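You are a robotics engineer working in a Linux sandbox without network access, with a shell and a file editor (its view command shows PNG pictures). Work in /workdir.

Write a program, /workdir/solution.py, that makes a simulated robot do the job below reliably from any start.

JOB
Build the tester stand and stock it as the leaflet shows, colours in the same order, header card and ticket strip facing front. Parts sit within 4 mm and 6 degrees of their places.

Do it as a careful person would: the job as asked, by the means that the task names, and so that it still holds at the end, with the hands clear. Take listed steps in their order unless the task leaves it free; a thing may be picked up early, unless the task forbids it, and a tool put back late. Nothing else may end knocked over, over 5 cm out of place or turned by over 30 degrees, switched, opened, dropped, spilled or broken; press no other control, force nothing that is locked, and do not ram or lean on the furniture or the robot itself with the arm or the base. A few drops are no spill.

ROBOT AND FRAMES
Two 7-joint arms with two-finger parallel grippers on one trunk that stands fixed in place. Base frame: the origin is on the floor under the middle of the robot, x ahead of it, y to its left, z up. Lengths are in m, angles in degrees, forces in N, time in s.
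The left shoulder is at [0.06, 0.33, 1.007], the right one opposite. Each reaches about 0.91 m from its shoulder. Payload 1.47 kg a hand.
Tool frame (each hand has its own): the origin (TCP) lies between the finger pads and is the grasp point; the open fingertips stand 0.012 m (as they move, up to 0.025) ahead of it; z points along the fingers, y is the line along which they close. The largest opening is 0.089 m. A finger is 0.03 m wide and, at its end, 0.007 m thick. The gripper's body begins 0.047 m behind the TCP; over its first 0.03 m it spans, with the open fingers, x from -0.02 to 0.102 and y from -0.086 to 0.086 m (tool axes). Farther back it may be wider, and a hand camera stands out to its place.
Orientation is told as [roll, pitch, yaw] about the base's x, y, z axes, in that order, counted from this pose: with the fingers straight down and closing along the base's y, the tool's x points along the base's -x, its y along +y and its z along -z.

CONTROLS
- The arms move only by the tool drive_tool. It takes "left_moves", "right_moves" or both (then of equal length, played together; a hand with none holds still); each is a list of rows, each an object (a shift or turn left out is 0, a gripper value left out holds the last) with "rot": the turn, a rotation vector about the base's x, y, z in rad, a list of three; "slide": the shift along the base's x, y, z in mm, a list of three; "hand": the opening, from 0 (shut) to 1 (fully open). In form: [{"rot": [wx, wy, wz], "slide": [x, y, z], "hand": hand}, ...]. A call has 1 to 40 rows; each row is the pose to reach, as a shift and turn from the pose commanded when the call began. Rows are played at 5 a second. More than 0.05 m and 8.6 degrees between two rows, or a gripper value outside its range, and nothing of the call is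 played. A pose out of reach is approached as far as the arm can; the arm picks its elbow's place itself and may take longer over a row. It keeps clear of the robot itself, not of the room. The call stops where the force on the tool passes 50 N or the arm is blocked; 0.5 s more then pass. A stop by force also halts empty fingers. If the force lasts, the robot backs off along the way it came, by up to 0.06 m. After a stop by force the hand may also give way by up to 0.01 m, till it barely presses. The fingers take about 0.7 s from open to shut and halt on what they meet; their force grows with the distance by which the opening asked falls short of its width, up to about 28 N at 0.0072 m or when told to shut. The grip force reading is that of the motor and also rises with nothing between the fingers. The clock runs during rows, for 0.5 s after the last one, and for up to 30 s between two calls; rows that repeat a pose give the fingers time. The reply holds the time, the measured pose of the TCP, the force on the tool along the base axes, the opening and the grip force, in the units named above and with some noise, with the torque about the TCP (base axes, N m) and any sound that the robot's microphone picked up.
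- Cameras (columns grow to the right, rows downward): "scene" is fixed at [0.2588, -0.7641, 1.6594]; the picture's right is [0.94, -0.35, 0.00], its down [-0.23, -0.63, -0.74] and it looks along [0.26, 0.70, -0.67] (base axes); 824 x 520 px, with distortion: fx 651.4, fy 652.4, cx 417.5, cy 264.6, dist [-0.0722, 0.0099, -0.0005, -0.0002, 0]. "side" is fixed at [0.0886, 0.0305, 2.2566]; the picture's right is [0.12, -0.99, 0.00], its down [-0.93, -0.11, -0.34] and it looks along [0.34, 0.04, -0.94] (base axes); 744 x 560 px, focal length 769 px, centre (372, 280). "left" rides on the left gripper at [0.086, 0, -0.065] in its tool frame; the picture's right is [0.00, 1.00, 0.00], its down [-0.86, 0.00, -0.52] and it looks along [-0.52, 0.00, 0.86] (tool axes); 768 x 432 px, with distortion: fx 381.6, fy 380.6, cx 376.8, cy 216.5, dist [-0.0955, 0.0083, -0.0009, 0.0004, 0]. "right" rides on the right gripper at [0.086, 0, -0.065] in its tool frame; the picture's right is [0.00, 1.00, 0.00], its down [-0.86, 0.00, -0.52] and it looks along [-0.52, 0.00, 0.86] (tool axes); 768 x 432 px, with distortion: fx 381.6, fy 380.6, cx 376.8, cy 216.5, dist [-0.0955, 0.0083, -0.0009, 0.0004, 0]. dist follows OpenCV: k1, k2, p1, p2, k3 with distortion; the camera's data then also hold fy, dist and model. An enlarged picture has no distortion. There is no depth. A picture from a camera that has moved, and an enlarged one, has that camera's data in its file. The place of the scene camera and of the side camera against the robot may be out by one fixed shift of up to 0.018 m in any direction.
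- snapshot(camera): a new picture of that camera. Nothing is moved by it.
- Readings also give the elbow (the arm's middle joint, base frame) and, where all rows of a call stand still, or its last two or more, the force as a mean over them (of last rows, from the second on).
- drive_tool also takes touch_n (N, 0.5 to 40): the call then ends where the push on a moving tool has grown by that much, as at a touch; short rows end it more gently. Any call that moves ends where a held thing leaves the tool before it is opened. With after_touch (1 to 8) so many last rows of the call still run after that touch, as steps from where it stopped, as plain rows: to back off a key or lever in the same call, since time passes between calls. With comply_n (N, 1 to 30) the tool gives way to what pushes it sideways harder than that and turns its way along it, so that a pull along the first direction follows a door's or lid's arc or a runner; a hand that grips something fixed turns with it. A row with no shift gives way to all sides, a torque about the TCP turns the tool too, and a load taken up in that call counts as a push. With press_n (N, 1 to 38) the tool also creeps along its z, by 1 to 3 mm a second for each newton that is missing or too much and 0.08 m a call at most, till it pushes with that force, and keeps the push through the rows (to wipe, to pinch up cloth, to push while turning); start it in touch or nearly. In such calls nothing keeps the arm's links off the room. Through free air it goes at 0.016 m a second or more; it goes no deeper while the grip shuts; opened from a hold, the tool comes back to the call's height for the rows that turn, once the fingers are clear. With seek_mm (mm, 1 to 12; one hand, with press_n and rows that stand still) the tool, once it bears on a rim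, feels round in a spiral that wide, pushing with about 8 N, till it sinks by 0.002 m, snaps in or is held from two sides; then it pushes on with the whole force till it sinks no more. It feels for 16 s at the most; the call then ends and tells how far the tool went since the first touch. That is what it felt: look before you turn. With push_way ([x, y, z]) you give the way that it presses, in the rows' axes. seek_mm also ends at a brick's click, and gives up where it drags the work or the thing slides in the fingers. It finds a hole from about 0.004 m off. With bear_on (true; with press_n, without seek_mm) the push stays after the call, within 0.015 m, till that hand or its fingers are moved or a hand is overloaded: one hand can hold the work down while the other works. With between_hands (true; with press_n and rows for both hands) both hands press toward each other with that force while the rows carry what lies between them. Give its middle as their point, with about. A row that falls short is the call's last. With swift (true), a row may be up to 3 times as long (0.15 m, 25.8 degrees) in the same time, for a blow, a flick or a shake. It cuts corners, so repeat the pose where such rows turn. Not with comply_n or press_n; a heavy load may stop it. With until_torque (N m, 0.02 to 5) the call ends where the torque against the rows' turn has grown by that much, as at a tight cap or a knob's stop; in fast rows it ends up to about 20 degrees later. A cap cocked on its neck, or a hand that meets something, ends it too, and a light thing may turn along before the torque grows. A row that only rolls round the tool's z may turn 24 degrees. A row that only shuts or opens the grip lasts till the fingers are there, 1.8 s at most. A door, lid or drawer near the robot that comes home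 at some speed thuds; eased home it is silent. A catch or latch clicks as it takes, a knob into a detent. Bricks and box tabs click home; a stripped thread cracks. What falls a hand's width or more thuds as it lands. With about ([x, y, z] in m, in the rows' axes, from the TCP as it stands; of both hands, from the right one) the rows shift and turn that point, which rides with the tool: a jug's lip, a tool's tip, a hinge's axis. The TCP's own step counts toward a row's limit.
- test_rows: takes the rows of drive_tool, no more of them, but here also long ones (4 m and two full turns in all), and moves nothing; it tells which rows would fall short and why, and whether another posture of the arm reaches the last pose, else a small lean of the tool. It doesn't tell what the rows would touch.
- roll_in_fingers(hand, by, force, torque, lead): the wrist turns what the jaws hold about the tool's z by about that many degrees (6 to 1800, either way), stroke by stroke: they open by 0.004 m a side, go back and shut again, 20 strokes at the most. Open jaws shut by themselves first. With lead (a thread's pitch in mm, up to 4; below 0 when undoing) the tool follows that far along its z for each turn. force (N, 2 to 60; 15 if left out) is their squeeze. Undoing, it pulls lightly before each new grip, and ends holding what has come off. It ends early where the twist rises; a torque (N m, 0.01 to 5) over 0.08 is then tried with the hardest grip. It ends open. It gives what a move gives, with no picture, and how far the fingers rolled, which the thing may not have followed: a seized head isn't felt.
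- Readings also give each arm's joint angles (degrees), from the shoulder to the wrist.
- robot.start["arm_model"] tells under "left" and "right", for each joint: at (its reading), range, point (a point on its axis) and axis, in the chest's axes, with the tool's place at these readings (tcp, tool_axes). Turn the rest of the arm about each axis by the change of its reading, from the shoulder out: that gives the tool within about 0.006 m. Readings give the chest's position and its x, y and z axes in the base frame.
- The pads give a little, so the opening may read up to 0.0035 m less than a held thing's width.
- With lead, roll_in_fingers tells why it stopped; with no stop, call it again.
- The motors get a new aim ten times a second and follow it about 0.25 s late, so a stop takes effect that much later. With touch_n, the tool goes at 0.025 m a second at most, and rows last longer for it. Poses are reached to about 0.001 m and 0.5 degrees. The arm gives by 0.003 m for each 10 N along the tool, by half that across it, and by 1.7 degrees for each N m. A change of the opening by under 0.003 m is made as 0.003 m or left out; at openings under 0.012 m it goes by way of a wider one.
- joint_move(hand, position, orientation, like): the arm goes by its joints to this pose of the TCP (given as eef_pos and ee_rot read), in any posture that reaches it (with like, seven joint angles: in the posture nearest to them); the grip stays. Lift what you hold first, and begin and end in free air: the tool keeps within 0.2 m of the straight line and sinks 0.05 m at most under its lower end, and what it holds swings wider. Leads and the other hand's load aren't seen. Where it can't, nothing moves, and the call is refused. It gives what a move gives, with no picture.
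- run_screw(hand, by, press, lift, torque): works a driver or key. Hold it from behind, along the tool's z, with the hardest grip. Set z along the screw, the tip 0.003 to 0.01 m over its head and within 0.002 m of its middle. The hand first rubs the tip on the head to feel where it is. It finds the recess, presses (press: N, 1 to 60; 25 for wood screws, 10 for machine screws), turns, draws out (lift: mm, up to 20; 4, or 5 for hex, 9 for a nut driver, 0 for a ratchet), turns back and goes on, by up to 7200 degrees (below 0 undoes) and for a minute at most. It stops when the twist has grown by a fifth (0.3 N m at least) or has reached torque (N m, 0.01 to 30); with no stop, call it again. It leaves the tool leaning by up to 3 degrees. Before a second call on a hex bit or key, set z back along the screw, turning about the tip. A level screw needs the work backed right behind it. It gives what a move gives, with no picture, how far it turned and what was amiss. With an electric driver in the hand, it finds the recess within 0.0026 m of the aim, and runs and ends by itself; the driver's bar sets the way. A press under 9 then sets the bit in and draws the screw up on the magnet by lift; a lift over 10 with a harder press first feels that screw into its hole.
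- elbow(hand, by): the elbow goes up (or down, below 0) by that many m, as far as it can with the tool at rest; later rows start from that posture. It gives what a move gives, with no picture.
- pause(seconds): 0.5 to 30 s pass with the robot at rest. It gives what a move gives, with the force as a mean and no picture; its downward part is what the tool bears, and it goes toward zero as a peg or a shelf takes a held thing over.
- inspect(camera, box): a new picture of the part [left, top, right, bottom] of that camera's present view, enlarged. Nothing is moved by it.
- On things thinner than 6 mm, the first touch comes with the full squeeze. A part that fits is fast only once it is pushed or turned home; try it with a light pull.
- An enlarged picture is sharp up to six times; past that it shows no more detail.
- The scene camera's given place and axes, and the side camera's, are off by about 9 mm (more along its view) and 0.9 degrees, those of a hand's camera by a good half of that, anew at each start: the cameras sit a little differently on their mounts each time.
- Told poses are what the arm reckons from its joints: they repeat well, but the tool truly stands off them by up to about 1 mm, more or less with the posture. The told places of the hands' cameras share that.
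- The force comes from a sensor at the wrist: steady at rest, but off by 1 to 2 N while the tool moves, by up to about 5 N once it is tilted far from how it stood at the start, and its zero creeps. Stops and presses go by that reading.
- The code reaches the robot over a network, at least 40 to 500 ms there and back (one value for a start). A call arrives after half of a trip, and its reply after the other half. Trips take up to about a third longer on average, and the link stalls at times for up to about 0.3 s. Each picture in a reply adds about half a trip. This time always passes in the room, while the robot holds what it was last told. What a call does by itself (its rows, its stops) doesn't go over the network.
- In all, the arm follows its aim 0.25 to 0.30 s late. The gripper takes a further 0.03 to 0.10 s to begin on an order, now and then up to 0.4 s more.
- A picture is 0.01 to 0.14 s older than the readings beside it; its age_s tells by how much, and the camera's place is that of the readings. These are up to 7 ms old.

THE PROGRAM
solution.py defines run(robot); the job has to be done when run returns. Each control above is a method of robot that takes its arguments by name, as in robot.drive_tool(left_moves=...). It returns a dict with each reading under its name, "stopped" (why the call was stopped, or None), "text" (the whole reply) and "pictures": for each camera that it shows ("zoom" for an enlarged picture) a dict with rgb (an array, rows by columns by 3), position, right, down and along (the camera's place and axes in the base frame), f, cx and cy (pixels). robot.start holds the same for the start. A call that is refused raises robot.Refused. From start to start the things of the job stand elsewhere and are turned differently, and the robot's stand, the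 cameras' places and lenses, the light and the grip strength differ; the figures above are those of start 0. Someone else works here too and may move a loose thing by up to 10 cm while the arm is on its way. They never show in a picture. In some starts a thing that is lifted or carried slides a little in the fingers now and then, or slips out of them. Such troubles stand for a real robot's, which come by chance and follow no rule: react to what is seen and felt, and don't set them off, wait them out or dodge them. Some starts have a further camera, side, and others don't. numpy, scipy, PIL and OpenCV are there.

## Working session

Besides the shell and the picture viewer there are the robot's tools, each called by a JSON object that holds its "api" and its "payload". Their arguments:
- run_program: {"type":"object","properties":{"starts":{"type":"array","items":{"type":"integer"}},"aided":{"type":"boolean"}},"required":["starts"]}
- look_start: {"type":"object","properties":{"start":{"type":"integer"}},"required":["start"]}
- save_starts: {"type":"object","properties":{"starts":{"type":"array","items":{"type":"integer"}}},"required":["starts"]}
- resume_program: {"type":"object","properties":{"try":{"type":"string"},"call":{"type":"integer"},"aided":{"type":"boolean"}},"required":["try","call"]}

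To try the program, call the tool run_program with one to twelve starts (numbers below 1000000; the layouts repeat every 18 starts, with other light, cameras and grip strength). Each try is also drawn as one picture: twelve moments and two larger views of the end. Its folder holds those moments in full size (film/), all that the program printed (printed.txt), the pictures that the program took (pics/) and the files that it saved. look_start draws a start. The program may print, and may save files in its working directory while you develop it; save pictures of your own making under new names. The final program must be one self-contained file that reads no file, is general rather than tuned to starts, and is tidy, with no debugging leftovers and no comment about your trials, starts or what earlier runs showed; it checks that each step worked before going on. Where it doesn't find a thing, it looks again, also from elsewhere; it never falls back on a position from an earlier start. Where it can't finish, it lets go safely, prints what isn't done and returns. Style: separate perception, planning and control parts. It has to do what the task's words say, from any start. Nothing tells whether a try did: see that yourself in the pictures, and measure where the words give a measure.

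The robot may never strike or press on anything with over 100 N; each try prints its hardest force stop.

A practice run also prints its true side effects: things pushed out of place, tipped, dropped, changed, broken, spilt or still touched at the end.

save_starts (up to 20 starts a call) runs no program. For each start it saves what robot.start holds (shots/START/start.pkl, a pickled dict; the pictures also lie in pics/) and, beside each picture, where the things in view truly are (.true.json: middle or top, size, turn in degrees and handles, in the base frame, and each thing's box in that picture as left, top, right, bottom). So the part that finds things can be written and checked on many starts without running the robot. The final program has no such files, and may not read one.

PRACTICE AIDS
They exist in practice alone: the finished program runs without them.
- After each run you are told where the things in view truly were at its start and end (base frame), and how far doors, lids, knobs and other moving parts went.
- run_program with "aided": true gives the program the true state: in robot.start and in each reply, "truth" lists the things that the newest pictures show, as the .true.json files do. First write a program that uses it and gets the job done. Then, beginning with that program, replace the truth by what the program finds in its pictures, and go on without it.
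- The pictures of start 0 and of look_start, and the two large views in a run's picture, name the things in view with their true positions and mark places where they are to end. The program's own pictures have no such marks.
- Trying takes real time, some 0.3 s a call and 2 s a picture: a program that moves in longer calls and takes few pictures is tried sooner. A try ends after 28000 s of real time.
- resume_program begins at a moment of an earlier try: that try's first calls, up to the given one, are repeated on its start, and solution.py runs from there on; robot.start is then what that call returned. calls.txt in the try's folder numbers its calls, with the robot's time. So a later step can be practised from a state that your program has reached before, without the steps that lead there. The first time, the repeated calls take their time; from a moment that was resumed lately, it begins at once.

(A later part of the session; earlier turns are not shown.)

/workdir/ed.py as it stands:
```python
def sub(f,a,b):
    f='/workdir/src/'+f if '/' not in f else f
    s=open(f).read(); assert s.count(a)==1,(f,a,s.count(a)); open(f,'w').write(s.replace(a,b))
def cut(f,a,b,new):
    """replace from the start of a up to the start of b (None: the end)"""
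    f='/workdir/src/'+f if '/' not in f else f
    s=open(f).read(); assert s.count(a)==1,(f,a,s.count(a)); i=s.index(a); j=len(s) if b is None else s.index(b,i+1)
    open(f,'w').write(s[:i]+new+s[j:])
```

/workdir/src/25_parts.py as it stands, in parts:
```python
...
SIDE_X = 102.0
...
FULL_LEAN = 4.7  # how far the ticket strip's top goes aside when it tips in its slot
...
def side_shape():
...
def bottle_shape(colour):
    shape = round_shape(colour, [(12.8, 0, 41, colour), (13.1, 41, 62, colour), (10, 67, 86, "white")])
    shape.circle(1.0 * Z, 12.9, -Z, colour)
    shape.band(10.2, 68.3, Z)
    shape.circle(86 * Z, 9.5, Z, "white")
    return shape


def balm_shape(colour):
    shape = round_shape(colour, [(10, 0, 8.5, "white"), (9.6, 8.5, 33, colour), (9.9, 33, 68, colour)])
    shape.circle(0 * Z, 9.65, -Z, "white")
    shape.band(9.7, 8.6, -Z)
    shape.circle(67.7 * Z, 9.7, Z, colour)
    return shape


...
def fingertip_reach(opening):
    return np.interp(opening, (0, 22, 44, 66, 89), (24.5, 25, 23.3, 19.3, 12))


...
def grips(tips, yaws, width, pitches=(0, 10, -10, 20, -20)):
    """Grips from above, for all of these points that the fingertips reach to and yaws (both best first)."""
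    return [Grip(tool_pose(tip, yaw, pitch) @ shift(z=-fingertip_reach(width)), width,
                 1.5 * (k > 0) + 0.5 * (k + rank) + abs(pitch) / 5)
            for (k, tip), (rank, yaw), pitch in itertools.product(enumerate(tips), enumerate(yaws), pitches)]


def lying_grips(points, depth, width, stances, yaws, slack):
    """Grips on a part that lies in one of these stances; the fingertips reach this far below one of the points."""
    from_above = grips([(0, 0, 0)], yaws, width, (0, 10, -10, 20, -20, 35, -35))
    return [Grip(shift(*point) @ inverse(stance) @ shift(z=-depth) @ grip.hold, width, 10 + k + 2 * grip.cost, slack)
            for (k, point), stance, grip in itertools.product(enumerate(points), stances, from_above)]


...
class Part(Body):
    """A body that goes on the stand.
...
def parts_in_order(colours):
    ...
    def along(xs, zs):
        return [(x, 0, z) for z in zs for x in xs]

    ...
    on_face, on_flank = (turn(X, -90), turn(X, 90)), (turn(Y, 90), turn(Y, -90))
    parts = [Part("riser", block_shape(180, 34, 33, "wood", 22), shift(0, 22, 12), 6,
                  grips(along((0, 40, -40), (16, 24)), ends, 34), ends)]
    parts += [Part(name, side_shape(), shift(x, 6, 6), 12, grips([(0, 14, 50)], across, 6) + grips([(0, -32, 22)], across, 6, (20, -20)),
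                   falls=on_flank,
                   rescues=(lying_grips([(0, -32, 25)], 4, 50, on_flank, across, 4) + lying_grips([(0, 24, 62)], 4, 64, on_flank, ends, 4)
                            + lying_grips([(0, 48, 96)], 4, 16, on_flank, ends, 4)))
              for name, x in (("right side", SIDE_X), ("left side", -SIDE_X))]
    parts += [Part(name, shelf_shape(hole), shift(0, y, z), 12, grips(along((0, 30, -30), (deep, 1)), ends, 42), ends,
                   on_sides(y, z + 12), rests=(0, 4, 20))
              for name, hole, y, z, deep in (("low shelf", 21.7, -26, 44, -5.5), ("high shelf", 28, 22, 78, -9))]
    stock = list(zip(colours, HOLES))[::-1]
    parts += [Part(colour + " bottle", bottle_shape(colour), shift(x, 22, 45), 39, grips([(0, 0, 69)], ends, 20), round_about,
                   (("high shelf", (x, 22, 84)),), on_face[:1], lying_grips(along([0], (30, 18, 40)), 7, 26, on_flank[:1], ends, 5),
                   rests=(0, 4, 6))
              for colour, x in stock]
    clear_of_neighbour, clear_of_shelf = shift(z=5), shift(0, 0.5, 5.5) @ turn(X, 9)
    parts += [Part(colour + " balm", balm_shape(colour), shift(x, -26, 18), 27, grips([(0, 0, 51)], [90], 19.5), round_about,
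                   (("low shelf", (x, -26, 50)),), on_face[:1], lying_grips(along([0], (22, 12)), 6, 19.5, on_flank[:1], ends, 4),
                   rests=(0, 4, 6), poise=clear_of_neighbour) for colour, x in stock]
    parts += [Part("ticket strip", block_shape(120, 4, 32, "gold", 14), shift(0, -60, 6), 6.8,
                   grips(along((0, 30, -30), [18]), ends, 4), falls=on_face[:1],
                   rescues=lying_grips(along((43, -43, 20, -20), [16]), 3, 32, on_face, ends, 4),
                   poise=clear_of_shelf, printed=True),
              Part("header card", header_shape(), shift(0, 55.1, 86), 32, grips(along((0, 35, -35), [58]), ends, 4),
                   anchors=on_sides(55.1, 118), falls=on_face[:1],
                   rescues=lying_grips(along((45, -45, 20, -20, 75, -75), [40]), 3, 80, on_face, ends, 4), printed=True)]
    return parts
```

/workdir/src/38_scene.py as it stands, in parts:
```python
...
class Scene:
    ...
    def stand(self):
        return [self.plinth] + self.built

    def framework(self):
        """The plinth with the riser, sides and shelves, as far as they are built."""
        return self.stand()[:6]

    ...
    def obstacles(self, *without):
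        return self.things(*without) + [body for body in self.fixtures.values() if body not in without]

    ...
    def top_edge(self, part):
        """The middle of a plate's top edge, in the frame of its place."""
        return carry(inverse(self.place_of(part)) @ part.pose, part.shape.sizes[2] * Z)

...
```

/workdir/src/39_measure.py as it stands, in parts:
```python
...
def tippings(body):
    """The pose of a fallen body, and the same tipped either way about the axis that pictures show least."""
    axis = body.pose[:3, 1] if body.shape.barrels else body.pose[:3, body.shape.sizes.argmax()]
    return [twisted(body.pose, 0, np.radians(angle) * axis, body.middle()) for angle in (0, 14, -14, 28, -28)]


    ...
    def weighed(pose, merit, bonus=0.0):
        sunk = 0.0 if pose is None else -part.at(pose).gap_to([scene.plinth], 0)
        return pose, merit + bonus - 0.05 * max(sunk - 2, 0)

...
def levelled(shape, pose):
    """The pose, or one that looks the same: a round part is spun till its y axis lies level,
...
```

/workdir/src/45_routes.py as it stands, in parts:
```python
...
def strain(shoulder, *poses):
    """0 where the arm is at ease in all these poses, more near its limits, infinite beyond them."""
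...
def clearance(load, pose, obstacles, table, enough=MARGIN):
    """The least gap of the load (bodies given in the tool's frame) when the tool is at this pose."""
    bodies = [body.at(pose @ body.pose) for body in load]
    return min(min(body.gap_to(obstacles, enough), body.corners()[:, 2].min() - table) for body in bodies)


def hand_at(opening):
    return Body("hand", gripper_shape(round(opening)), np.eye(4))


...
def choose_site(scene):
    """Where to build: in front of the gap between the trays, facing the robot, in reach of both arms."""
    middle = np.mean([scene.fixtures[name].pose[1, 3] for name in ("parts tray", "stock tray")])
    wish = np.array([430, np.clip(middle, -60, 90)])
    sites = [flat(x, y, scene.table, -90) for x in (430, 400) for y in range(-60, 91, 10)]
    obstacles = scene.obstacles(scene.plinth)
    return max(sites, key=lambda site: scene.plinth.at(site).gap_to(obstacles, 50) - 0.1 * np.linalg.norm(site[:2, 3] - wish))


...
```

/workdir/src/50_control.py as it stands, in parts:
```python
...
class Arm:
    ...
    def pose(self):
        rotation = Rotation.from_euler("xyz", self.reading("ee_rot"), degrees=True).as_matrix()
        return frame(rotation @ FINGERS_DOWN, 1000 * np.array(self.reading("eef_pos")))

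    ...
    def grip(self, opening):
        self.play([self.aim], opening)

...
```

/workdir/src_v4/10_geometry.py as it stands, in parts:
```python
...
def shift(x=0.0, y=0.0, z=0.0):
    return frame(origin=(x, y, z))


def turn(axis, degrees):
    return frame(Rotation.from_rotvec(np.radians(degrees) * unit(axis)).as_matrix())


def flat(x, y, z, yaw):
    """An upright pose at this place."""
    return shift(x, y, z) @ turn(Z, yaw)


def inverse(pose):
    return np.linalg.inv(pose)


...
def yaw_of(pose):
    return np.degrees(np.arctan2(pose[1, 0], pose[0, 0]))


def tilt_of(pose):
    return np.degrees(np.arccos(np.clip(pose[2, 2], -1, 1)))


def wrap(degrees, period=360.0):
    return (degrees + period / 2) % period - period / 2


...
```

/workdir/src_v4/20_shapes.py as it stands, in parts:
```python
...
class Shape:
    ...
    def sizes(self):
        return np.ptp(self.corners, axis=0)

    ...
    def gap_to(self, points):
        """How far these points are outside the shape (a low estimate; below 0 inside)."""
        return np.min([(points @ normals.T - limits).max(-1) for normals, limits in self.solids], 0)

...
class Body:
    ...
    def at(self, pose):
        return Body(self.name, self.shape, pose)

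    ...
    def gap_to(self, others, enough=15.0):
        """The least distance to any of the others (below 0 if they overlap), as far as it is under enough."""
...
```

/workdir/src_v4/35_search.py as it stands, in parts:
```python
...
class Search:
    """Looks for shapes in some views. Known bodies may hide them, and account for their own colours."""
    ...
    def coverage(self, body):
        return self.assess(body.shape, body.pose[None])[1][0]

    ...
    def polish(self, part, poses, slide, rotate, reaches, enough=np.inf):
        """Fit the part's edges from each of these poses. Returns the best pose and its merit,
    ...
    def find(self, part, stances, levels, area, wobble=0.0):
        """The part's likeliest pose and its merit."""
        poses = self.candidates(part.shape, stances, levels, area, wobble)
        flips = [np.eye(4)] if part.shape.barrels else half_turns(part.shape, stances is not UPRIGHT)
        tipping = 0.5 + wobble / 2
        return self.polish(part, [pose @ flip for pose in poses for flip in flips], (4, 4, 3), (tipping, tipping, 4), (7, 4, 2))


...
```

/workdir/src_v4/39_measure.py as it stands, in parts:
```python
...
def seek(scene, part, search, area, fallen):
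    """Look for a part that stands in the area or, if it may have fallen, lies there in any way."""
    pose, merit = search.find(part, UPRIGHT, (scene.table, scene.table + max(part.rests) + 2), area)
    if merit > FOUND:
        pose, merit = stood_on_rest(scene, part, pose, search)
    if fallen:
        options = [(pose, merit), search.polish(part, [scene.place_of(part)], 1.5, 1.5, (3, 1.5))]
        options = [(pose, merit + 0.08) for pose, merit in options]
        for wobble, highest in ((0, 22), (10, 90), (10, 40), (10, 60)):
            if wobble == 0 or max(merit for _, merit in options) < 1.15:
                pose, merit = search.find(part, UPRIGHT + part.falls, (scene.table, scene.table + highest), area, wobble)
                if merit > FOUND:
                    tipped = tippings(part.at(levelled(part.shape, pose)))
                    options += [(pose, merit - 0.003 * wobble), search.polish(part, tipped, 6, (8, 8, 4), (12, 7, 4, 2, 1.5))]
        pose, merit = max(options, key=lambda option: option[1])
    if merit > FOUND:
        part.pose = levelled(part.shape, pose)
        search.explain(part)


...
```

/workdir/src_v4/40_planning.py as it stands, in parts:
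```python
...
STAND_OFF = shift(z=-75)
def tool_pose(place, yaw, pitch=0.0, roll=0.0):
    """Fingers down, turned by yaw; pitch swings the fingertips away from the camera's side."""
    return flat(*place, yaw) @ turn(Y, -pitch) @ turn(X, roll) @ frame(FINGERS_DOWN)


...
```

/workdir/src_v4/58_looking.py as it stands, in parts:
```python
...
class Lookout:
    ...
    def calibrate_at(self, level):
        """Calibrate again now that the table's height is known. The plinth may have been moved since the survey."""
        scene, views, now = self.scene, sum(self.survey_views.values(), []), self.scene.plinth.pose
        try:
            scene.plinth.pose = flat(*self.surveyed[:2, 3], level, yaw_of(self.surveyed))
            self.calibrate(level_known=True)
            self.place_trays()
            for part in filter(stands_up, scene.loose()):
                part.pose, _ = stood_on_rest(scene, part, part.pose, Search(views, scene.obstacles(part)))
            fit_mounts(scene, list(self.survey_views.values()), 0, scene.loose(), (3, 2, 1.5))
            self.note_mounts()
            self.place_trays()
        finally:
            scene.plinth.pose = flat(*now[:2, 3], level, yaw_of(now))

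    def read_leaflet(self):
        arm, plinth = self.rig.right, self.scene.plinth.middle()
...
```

```bash
cd /workdir && python3 - <<'E'
from ed import *
sub('58_looking.py','''            scene.plinth.pose = flat(*now[:2, 3], level, yaw_of(now))
''','''            scene.plinth.pose = flat(*now[:2, 3], level, yaw_of(now))
        self.survey_views = {}
''')
E
./build.sh; cat > t45.py <<'E'
import ast,re,collections
s=open('solution.py').read(); t=ast.parse(s)
words=collections.Counter(re.findall(r'[A-Za-z_]\w*',s))
defs=set()
for n in ast.walk(t):
    if isinstance(n,(ast.FunctionDef,ast.ClassDef)): defs.add(n.name)
    if isinstance(n,ast.Name) and isinstance(n.ctx,ast.Store): defs.add(n.id)
    if isinstance(n,ast.Attribute) and isinstance(n.ctx,ast.Store): defs.add(n.attr)
print('used once',[d for d in defs if words[d]==1])
for f in ast.walk(t):
    if isinstance(f,ast.FunctionDef):
        loads={n.id for n in ast.walk(f) if isinstance(n,ast.Name) and isinstance(n.ctx,ast.Load)}
        st={n.id for n in ast.walk(f) if isinstance(n,ast.Name) and isinstance(n.ctx,ast.Store)}|{a.arg for a in f.args.args}
        u=[x for x in st-loads if x not in('_','self')]
        if u: print('unused in',f.name,u)
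L=s.split('\n'); print('lines',len(L),'>120:',sum(len(l)>120 for l in L),'>130:',sum(len(l)>130 for l in L),'max',max(map(len,L)))
print([ (i,l) for i,l in enumerate(L) if '#' in l and not l.startswith('# ==')])
print([l for l in L if re.search(r'\b(trial|start \d|debug|truth|open\(|pickle)',l)])
E
python3 t45.py; python3 -m pyflakes solution.py 2>&1 | head; cat src/10_geometry.py; sed -n 1,160p src/20_shapes.py
```

```text
2417 solution.py
used once []
lines 2418 >120: 38 >130: 10 max 145
[(17, '# Geometry (all lengths in mm, poses as 4 x 4 matrices)'), (106, '# Shapes: what the parts and the gripper look like'), (109, '# A cue is a mix of log R, G, B that is higher on a part than beside it.'), (322, '# Part frames: x along the stand (to the right as seen from its front), y to the back, z up from the foot.'), (328, "FULL_LEAN = 4.7  # how far the ticket strip's top goes aside when it tips in its slot"), (561, '# Perception: pictures, edges and the fitting of poses'), (564, '# In the plane of log(R/G) and log(B/G): hue and its width in degrees, faintest and clear chroma.'), (726, '    # The cue picks the edge; its exact place is the steepest change of the plain colours.'), (812, '# Perception: finding parts by their colours'), (998, '# Perception: what is known of the table'), (1299, '# Planning: reach, paths and grasps'), (1646, '# Control: the arms, the grippers and their cameras'), (1871, '# Looking about'), (2087, '# The job'), (2101, '    # ---- the plinth and the tray ----'), (2191, '    # ---- the parts ----'), (2347, '    # ---- the whole ----')]
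['        trial = part.at(pose)', '        freedoms = [Freedom([trial], (4, 0.3, 4), (0.25, 3, 0.2), anchor=pads)]', '        share = fit(views, [trial], freedoms, search.known, (5, 3, 1.5))[part.name]', '        slip = inverse(pads) @ trial.pose @ inverse(part.pose) @ pads', '        return share + 0.5 * search.likeness(part.shape, trial.pose[None])[0] - doubt, trial.pose']
python3.13: No module named pyflakes
# ======================================================================================
# Geometry (all lengths in mm, poses as 4 x 4 matrices)
# ======================================================================================

X, Y, Z = np.eye(3)


def unit(v):
    v = np.asarray(v, float)
    return v / np.maximum(np.linalg.norm(v, axis=-1, keepdims=True), 1e-12)


def frame(rotation=np.eye(3), origin=(0, 0, 0)):
    pose = np.eye(4)
    pose[:3, :3], pose[:3, 3] = rotation, origin
    return pose


def shift(x=0.0, y=0.0, z=0.0):
    return frame(origin=(x, y, z))


def turn(axis, degrees):
    return frame(Rotation.from_rotvec(np.radians(degrees) * unit(axis)).as_matrix())


def flat(x, y, z, yaw):
    """An upright pose at this place."""
    return shift(x, y, z) @ turn(Z, yaw)


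def inverse(pose):
    return np.linalg.inv(pose)


def carry(pose, points):
    return np.asarray(points, float) @ pose[:3, :3].T + pose[:3, 3]


def twisted(pose, slide, rotvec, centre):
    """The pose after a turn about a point and a shift, both given in base axes."""
    rotation = Rotation.from_rotvec(rotvec).as_matrix()
    return frame(rotation, centre - rotation @ centre + slide) @ pose


def rotvec_between(start, goal):
    return Rotation.from_matrix(goal[:3, :3] @ start[:3, :3].T).as_rotvec()


def angle_between(start, goal):
    return np.degrees(np.linalg.norm(rotvec_between(start, goal)))


def distance(a, b):
    return np.linalg.norm(a[:3, 3] - b[:3, 3])


def between(start, goal, share):
    return twisted(start, share * (goal[:3, 3] - start[:3, 3]), share * rotvec_between(start, goal), start[:3, 3])


def nearest_on(poses, pose):
    """The pose on a line of poses that is nearest to this one."""
    line = [between(a, b, share) for a, b in zip(poses, poses[1:]) for share in np.linspace(0, 1, 12)]
    return min(line, key=lambda other: distance(other, pose))


def yaw_of(pose):
    return np.degrees(np.arctan2(pose[1, 0], pose[0, 0]))


def tilt_of(pose):
    return np.degrees(np.arccos(np.clip(pose[2, 2], -1, 1)))


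def wrap(degrees, period=360.0):
    return (degrees + period / 2) % period - period / 2


def ring(count):
    angles = np.linspace(0, 2 * np.pi, count, endpoint=False)
    return np.stack([np.cos(angles), np.sin(angles), 0 * angles], 1)


def spots(low, high, pitch):
    """The middles of equal stretches, about a pitch long, from low to high."""
    return np.linspace(low, high, 2 * max(1, round((high - low) / pitch)) + 1)[1::2]


# ======================================================================================
# Shapes: what the parts and the gripper look like
# ======================================================================================

# A cue is a mix of log R, G, B that is higher on a part than beside it.
CUES = {
    "white": (0.33, 0.34, 0.33), "teal": (-1.0, 0.4, 0.45), "wood": (1.0, -0.3, -0.7), "gold": (0.5, 0.4, -0.9),
    "red": (1.0, -0.6, -0.4), "yellow": (0.5, 0.4, -0.9), "green": (-0.5, 1.0, -0.5), "blue": (-0.9, 0.0, 0.9),
    "purple": (0.3, -1.0, 0.7),
}


def rows_of(*fields):
    return np.stack(np.broadcast_arrays(*fields), 1).astype(float)


class Shape:
    """Convex solids (for hiding and clearance), the edges by which a camera measures them, and for
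    finding them: skin (points and their areas as normals, by colour) and halo (points just outside)."""

    SPACING = 2.0

    def __init__(self, colour=None):
        self.colour = colour
        self.solids, self.corner_sets, self.barrels, self.skin = [], [], [], {}
        self.colours = set()
        self.edges = np.zeros((0, 6, 3))
        self.halo = np.zeros((0, 3, 3))

    @cached_property
    def corners(self):
        return np.vstack(self.corner_sets)

    @cached_property
    def middle(self):
        return (self.corners.min(0) + self.corners.max(0)) / 2

    @cached_property
    def sizes(self):
        return np.ptp(self.corners, axis=0)

    @property
    def stands_on_edge(self):
        return self.sizes[:2].min() < 8

    @cached_property
    def radius(self):
        return np.linalg.norm(self.corners - self.middle, axis=1).max()

    @cached_property
    def wires(self):
        """Points along the edges of the solids, for measuring clearances."""
        points = []
        for corners in self.corner_sets:
            box = [(k, k | bit) for k in range(8) for bit in (1, 2, 4) if not k & bit]
            for a, b in box if len(corners) == 8 else [(k, k + 12) for k in range(12)]:
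                points.append(np.linspace(corners[a], corners[b], 2 + int(np.linalg.norm(corners[b] - corners[a]) / 6)))
        return np.vstack(points)

    def box(self, low, high, pose=np.eye(4)):
        normals = np.vstack([np.eye(3), -np.eye(3)]) @ pose[:3, :3].T
        self.solids.append((normals, np.r_[high, np.negative(low)] + normals @ pose[:3, 3]))
        self.corner_sets.append(carry(pose, list(itertools.product(*zip(low, high)))))

    def cylinder(self, radius, low, high, colour):
        around = ring(12)
        self.solids.append((np.vstack([around, Z, -Z]), np.r_[[radius] * 12, high, -low]))
        self.corner_sets.append(np.vstack([around * radius + low * Z, around * radius + high * Z]))
        if colour == self.colour:
            self.barrels.append((radius, low, high))
        around, lean = ring(8), 0.42 * np.cross(Z, ring(8))
        heights = spots(low, high, 16)
        for z in heights:
            self.paint(colour, radius * around + z * Z, around * 0.79 * radius * (high - low) / len(heights))
            self.halo = np.concatenate([self.halo, rows_of((radius + 4) * around + z * Z, around + lean, around - lean)])

    def paint(self, colour, points, area):
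        self.colours.add(colour)
        patch = rows_of(np.reshape(points, (-1, 3)), area)
        self.skin[colour] = np.concatenate([self.skin.get(colour, np.zeros((0, 2, 3))), patch])

    def painted_box(self, low, high, pitch):
        self.box(low, high)
        lines = [spots(a, b, pitch) for a, b in zip(low, high)]
        for axis, (level, sign) in itertools.product(range(3), ((low, -1), (high, 1))):
            points = list(itertools.product(*lines[:axis], [level[axis]], *lines[axis + 1:]))
            area = np.delete(np.subtract(high, low), axis).prod() / len(points)
            self.paint(self.colour, points, sign * area * np.eye(3)[axis])

    def _add(self, points, tangent, face, wall, cue, rim):
        """An edge lies between a face and a wall. A rim (the wall's height) counts whenever its
        face is seen; other edges count only where they are part of the outline."""
        edges = rows_of(points, tangent, face, wall, CUES[cue], np.full(3, rim))
        self.edges = np.concatenate([self.edges, edges])
        if cue == self.colour:
            point, _, face, wall = edges[len(edges) % 12 // 2::12, :4].transpose(1, 0, 2)
            halo = rows_of(point + 2 * wall, face, -face) if rim else rows_of(point + 3.5 * (face + wall), face, wall)
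            self.halo = np.concatenate([self.halo, halo])

    def line(self, a, b, face, wall, cue, rim=0.0):
        a, b = np.array(a, float), np.array(b, float)
        length = np.linalg.norm(b - a)
        inset = min(1.5, length / 3)
        steps = np.linspace(inset, length - inset, max(2, int(length / self.SPACING)))[:, None]
        self._add(a + steps * unit(b - a), unit(b - a), face, wall, cue, rim)

    def loop(self, points, face, cue, rim=0.0):
        """The edges round a face, which lies to the left of them when seen from outside."""
        for a, b in zip(points, np.roll(points, -1, 0)):
            self.line(a, b, face, unit(np.cross(np.subtract(b, a), face)), cue, rim)

    def opening(self, xs, ys, z, depth):
        self.loop([(xs[0], ys[0], z), (xs[0], ys[1], z), (xs[1], ys[1], z), (xs[1], ys[0], z)], Z, "white", depth)

    def circle(self, centre, radius, face, cue, depth=0.0):
        """The end of a cylinder or, with a depth, the rim of a hole."""
        out = ring(int(2 * np.pi * radius / 1.5))
        self._add(centre + radius * out, np.cross(Z, out), face, -out if depth else out, cue, depth)

    def band(self, radius, z, away):
        """The line round a cylinder where the shape's colour ends; it is absent toward away."""
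        out = ring(int(2 * np.pi * radius / 1.5))
        edges = rows_of(radius * out + z * Z, np.cross(Z, out), out, away, CUES[self.colour], np.full(3, 1e-3))
        self.edges = np.concatenate([self.edges, edges])

    def prism(self, outline, through):
        """All outline edges of a polygon that is drawn out along a vector."""
        outline, through = np.array(outline, float), np.array(through, float)
        self.loop(outline + through, unit(through), self.colour)
        self.loop(outline[::-1], -unit(through), self.colour)
        walls = unit(np.cross(np.roll(outline, -1, 0) - outline, through))
        for corner, before, after in zip(outline, np.roll(walls, 1, 0), walls):
            if np.cross(before, after) @ through > 0:
                self.line(corner, corner + through, before, after, self.colour)

    def edges_seen_from(self, eye):
        """The edges, with the outlines of the round parts as they appear from this point."""
        found = [self.edges]
        away = np.hypot(eye[0], eye[1])
        for (radius, low, high), sign in itertools.product(self.barrels, (-1, 1)):
            if away > radius + 4:
                heights = np.arange(low + 1.5, high - 1, self.SPACING)[:, None]
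                angle = np.arctan2(eye[1], eye[0]) + sign * np.arccos(radius / away)
                out = np.array([np.cos(angle), np.sin(angle), 0])
                lean = 0.3 * np.cross(Z, out)
                found.append(rows_of(radius * out + heights * Z, Z, out + lean, out - lean, CUES[self.colour], np.zeros(3)))
        return np.concatenate(found)

    def gap_to(self, points):
        """How far these points are outside the shape (a low estimate; below 0 inside)."""
        return np.min([(points @ normals.T - limits).max(-1) for normals, limits in self.solids], 0)

    def first_hits(self, eye, rays, margin):
        """At what multiple of its length each ray from the eye enters the shape (infinite if it misses)."""
        hits = np.full(len(rays), np.inf)
        for normals, limits in self.solids:
            room = limits + margin - normals @ eye
            if room.min() > 0:
                continue
            rate = rays @ normals.T
```

```bash
cd /workdir && awk 'length>125 {print FILENAME":"FNR": "$0}' src/*.py
```

```text
src/25_parts.py:212:     parts += [Part(name, side_shape(), shift(x, 6, 6), 12, grips([(0, 14, 50)], across, 6) + grips([(0, -32, 22)], across, 6, (20, -20)),
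src/25_parts.py:214:                    rescues=(lying_grips([(0, -32, 25)], 4, 50, on_flank, across, 4) + lying_grips([(0, 24, 62)], 4, 64, on_flank, ends, 4)
src/25_parts.py:221:     parts += [Part(colour + " bottle", bottle_shape(colour), shift(x, 22, 45), 39, grips([(0, 0, 69)], ends, 20), round_about,
src/25_parts.py:222:                    (("high shelf", (x, 22, 84)),), on_face[:1], lying_grips(along([0], (30, 18, 40)), 7, 26, on_flank[:1], ends, 5),
src/25_parts.py:227:                    (("low shelf", (x, -26, 50)),), on_face[:1], lying_grips(along([0], (22, 12)), 6, 19.5, on_flank[:1], ends, 4),
src/35_search.py:47:                 hits, seen, area = hits + (facing * clear * found).sum(1), seen + (facing * clear).sum(1), area + facing.sum(1)
src/35_search.py:70:         points = np.einsum("nij,nj->ni", poses[:, :3, :3], skin[self.random.integers(len(skin), size=count)]) + poses[:, :3, 3]
src/35_search.py:77:         steps = self.random.normal(0, spread, (count, 6)) * (4 + length / 30, 4 + length / 30, 2 + wobble / 4, wobble, wobble, 10)
src/35_search.py:79:         steps[::3, :3] += self.random.normal(0, length / 6, (count, 1))[::3] * poses[::3, :3, shape.sizes.argmax()] * (1, 1, 0)
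src/35_search.py:94:             differs = np.linalg.norm(places[chosen] - places[k], axis=1) + 30 * np.linalg.norm(long_axes[chosen] - long_axes[k], axis=1)
src/35_search.py:136:         return self.polish(part, [pose @ flip for pose in poses for flip in flips], (4, 4, 3), (tipping, tipping, 4), (7, 4, 2))
src/38_scene.py:75:         return part.name == "ticket strip" and in_slot and (abs(self.top_edge(part)[1]) > 0.4 * FULL_LEAN or tilt_of(off) >= 4.5)
src/39_measure.py:78:                     tipped = search.polish(part, tippings(part.at(levelled(part.shape, pose))), 6, (8, 8, 4), (12, 7, 4, 2, 1.5))
src/45_routes.py:103:     return grip.cost + strain(arm.shoulder, tool) + max(0.0, 1 - clearance([hand_at(grip.width + 4)], tool, scene.stand(), scene.table, 1))
src/45_routes.py:121:     poses = [place @ shift(0, lean - 4, height) @ turn(X, 9) @ tool_pose((0, 0, fingertip_reach(0)), yaw) for yaw in (0, 180)]
src/45_routes.py:145:     beside = [(380, scene.plinth.pose[1, 3] + giver.sign * y, scene.table + z) for y, z in ((230, 170), (-230, 170), (0, 290))]
src/45_routes.py:157:                 effort = strain(giver.shoulder, pose @ inverse(in_hand)) + strain(taker.shoulder, pose @ grip.hold, pose @ grip.hold @ STAND_OFF)
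src/45_routes.py:203:     places = sorted(itertools.product(range(290, 640, 35), range(-480, 481, 40)), key=lambda xy: np.linalg.norm(xy - part.pose[:2, 3]))
src/45_routes.py:217:     return max(sites, key=lambda site: scene.plinth.at(site).gap_to(obstacles, 50) - 0.1 * np.linalg.norm(site[:2, 3] - wish))
src/45_routes.py:238:     spots_to_turn = [site] + [flat(x, y, scene.table, 0) for x in (430, 390, 350) for y in start[1, 3] + np.array([0, -40, 40, -80, 80])]
src/45_routes.py:241:     for (rank, spot), sweep in itertools.product(enumerate(spots_to_turn), (shortest, shortest - np.copysign(360, shortest))):
src/50_control.py:73:         """Run through these poses, one a row, to within the leeway of the last. Returns why it was stopped early, or None."""
src/58_looking.py:213:         shown = [part for part in scene.built if part not in scene.framework() and Search(views, scene.obstacles(part)).coverage(part) > 0.3]
src/60_job.py:320:         return [part.name for part in self.scene.parts if part not in self.scene.built] if self.scene.parts else ["the whole stand"]
```

```bash
cd /workdir && cat > e4.py <<'E'
from ed import *
cut('25_parts.py','    parts += [Part(name, side_shape()','    parts += [Part(name, shelf_shape','''    side_grips = grips([(0, 14, 50)], across, 6) + grips([(0, -32, 22)], across, 6, (20, -20))
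    side_rescues = (lying_grips([(0, -32, 25)], 4, 50, on_flank, across, 4)
                    + lying_grips([(0, 24, 62)], 4, 64, on_flank, ends, 4)
                    + lying_grips([(0, 48, 96)], 4, 16, on_flank, ends, 4))
    parts += [Part(name, side_shape(), shift(x, 6, 6), 12, side_grips, falls=on_flank, rescues=side_rescues)
              for name, x in (("right side", SIDE_X), ("left side", -SIDE_X))]
''')
cut('25_parts.py','    parts += [Part(colour + " bottle"','    parts += [Part("ticket strip"','''    parts += [Part(colour + " bottle", bottle_shape(colour), shift(x, 22, 45), 39, grips([(0, 0, 69)], ends, 20),
                   round_about, anchors=(("high shelf", (x, 22, 84)),), falls=on_face[:1],
                   rescues=lying_grips(along([0], (30, 18, 40)), 7, 26, on_flank[:1], ends, 5), rests=(0, 4, 6))
              for colour, x in stock]
    clear_of_neighbour, clear_of_shelf = shift(z=5), shift(0, 0.5, 5.5) @ turn(X, 9)
    parts += [Part(colour + " balm", balm_shape(colour), shift(x, -26, 18), 27, grips([(0, 0, 51)], [90], 19.5),
                   round_about, anchors=(("low shelf", (x, -26, 50)),), falls=on_face[:1],
                   rescues=lying_grips(along([0], (22, 12)), 6, 19.5, on_flank[:1], ends, 4), rests=(0, 4, 6),
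                   poise=clear_of_neighbour)
              for colour, x in stock]
''')
sub('35_search.py','''                hits, seen, area = hits + (facing * clear * found).sum(1), seen + (facing * clear).sum(1), area + facing.sum(1)
''','''                hits, seen = hits + (facing * clear * found).sum(1), seen + (facing * clear).sum(1)
                area = area + facing.sum(1)
''')
sub('35_search.py','''        points = np.einsum("nij,nj->ni", poses[:, :3, :3], skin[self.random.integers(len(skin), size=count)]) + poses[:, :3, 3]
''','''        points = skin[self.random.integers(len(skin), size=count)]
        points = np.einsum("nij,nj->ni", poses[:, :3, :3], points) + poses[:, :3, 3]
''')
sub('35_search.py','''        steps = self.random.normal(0, spread, (count, 6)) * (4 + length / 30, 4 + length / 30, 2 + wobble / 4, wobble, wobble, 10)
''','''        aside, lengthwise = 4 + length / 30, poses[::3, :3, shape.sizes.argmax()] * (1, 1, 0)
        steps = self.random.normal(0, spread, (count, 6)) * (aside, aside, 2 + wobble / 4, wobble, wobble, 10)
''')
sub('35_search.py','[::3] * poses[::3, :3, shape.sizes.argmax()] * (1, 1, 0)','[::3] * lengthwise')
sub('35_search.py','''            differs = np.linalg.norm(places[chosen] - places[k], axis=1) + 30 * np.linalg.norm(long_axes[chosen] - long_axes[k], axis=1)
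''','''            differs = (np.linalg.norm(places[chosen] - places[k], axis=1)
                       + 30 * np.linalg.norm(long_axes[chosen] - long_axes[k], axis=1))
''')
sub('35_search.py','''        tipping = 0.5 + wobble / 2
        return self.polish(part, [pose @ flip for pose in poses for flip in flips], (4, 4, 3), (tipping, tipping, 4), (7, 4, 2))
''','''        poses, tipping = [pose @ flip for pose in poses for flip in flips], 0.5 + wobble / 2
        return self.polish(part, poses, (4, 4, 3), (tipping, tipping, 4), (7, 4, 2))
''')
sub('38_scene.py','''        return part.name == "ticket strip" and in_slot and (abs(self.top_edge(part)[1]) > 0.4 * FULL_LEAN or tilt_of(off) >= 4.5)
''','''        tipped = abs(self.top_edge(part)[1]) > 0.4 * FULL_LEAN or tilt_of(off) >= 4.5
        return part.name == "ticket strip" and in_slot and tipped
''')
sub('39_measure.py','''                    tipped = search.polish(part, tippings(part.at(levelled(part.shape, pose))), 6, (8, 8, 4), (12, 7, 4, 2, 1.5))
                    options += [weighed(pose, merit, -0.003 * wobble), weighed(*tipped)]
''','''                    tipped = tippings(part.at(levelled(part.shape, pose)))
                    options += [weighed(pose, merit, -0.003 * wobble),
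                                weighed(*search.polish(part, tipped, 6, (8, 8, 4), (12, 7, 4, 2, 1.5)))]
''')
s=open('src/39_measure.py').read().replace('trial','moved'); open('src/39_measure.py','w').write(s)
sub('45_routes.py','''    return grip.cost + strain(arm.shoulder, tool) + max(0.0, 1 - clearance([hand_at(grip.width + 4)], tool, scene.stand(), scene.table, 1))
''','''    room = clearance([hand_at(grip.width + 4)], tool, scene.stand(), scene.table, 1)
    return grip.cost + strain(arm.shoulder, tool) + max(0.0, 1 - room)
''')
sub('45_routes.py','''    poses = [place @ shift(0, lean - 4, height) @ turn(X, 9) @ tool_pose((0, 0, fingertip_reach(0)), yaw) for yaw in (0, 180)]
''','''    tips = place @ shift(0, lean - 4, height) @ turn(X, 9)
    poses = [tips @ tool_pose((0, 0, fingertip_reach(0)), yaw) for yaw in (0, 180)]
''')
sub('45_routes.py','''    beside = [(380, scene.plinth.pose[1, 3] + giver.sign * y, scene.table + z) for y, z in ((230, 170), (-230, 170), (0, 290))]
''','''    beside = [(380, scene.plinth.pose[1, 3] + giver.sign * y, scene.table + z)
              for y, z in ((230, 170), (-230, 170), (0, 290))]
''')
sub('45_routes.py','''                effort = strain(giver.shoulder, pose @ inverse(in_hand)) + strain(taker.shoulder, pose @ grip.hold, pose @ grip.hold @ STAND_OFF)
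''','''                effort = (strain(giver.shoulder, pose @ inverse(in_hand))
                          + strain(taker.shoulder, pose @ grip.hold, pose @ grip.hold @ STAND_OFF))
''')
sub('45_routes.py','''    places = sorted(itertools.product(range(290, 640, 35), range(-480, 481, 40)), key=lambda xy: np.linalg.norm(xy - part.pose[:2, 3]))
''','''    places = sorted(itertools.product(range(290, 640, 35), range(-480, 481, 40)),
                    key=lambda place: np.linalg.norm(place - part.pose[:2, 3]))
''')
sub('45_routes.py','''    obstacles = scene.obstacles(scene.plinth)
    return max(sites, key=lambda site: scene.plinth.at(site).gap_to(obstacles, 50) - 0.1 * np.linalg.norm(site[:2, 3] - wish))
''','''
    def merit(site):
        room = scene.plinth.at(site).gap_to(scene.obstacles(scene.plinth), 50)
        return room - 0.1 * np.linalg.norm(site[:2, 3] - wish)

    return max(sites, key=merit)
''')
sub('45_routes.py','''    spots_to_turn = [site] + [flat(x, y, scene.table, 0) for x in (430, 390, 350) for y in start[1, 3] + np.array([0, -40, 40, -80, 80])]
    shortest = wrap(yaw_of(site) - yaw_of(start))
''','''    spots_to_turn = [site] + [flat(x, start[1, 3] + aside, scene.table, 0)
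                              for x in (430, 390, 350) for aside in (0, -40, 40, -80, 80)]
    shortest = wrap(yaw_of(site) - yaw_of(start))
    sweeps = shortest, shortest - np.copysign(360, shortest)
''')
sub('45_routes.py','enumerate(spots_to_turn), (shortest, shortest - np.copysign(360, shortest))):','enumerate(spots_to_turn), sweeps):')
sub('50_control.py','''to within the leeway of the last. Returns why''','''to within the leeway of the last.
        Returns why''')
sub('58_looking.py','''        shown = [part for part in scene.built if part not in scene.framework() and Search(views, scene.obstacles(part)).coverage(part) > 0.3]
''','''        shown = [part for part in scene.built
                 if part not in scene.framework() and Search(views, scene.obstacles(part)).coverage(part) > 0.3]
''')
sub('60_job.py','''        return [part.name for part in self.scene.parts if part not in self.scene.built] if self.scene.parts else ["the whole stand"]
''','''        if not self.scene.parts:
            return ["the whole stand"]
        return [part.name for part in self.scene.parts if part not in self.scene.built]
''')
E
python3 e4.py; ./build.sh; python3 t45.py | head -3; ./build.sh dev; cat tries.py
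```

```text
2441 solution.py
used once []
lines 2442 >120: 13 >130: 0 max 125
[(17, '# Geometry (all lengths in mm, poses as 4 x 4 matrices)'), (106, '# Shapes: what the parts and the gripper look like'), (109, '# A cue is a mix of log R, G, B that is higher on a part than beside it.'), (322, '# Part frames: x along the stand (to the right as seen from its front), y to the back, z up from the foot.'), (328, "FULL_LEAN = 4.7  # how far the ticket strip's top goes aside when it tips in its slot"), (564, '# Perception: pictures, edges and the fitting of poses'), (567, '# In the plane of log(R/G) and log(B/G): hue and its width in degrees, faintest and clear chroma.'), (729, '    # The cue picks the edge; its exact place is the steepest change of the plain colours.'), (815, '# Perception: finding parts by their colours'), (1005, '# Perception: what is known of the table'), (1308, '# Planning: reach, paths and grasps'), (1666, '# Control: the arms, the grippers and their cameras'), (1892, '# Looking about'), (2109, '# The job'), (2123, '    # ---- the plinth and the tray ----'), (2213, '    # ---- the parts ----'), (2369, '    # ---- the whole ----')]
2534 solution.py
import sys,glob,re,collections
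st=collections.defaultdict(list)
for r in sys.argv[1:]:
    for f in sorted(glob.glob('runs/%03d_start*/log.txt'%int(r))):
        cur=None;n=0
        for l in open(f):
            m=re.match(r'\[\d+\] SEAT (.*?) (left|right) w',l)
            if m:
                if cur!=m.group(1): n=0
                cur=m.group(1)
            if ' lined ' in l: n+=1
            if ' settled ' in l and cur:
                k=cur.split()[-1] if cur.split()[-1] in('bottle','balm') else cur
                st[k].append((n,f.split('/')[1])); cur=None
for k,v in st.items():
    print(k,collections.Counter(n for n,_ in v).most_common(),[x for x in v if x[0]>2])
```

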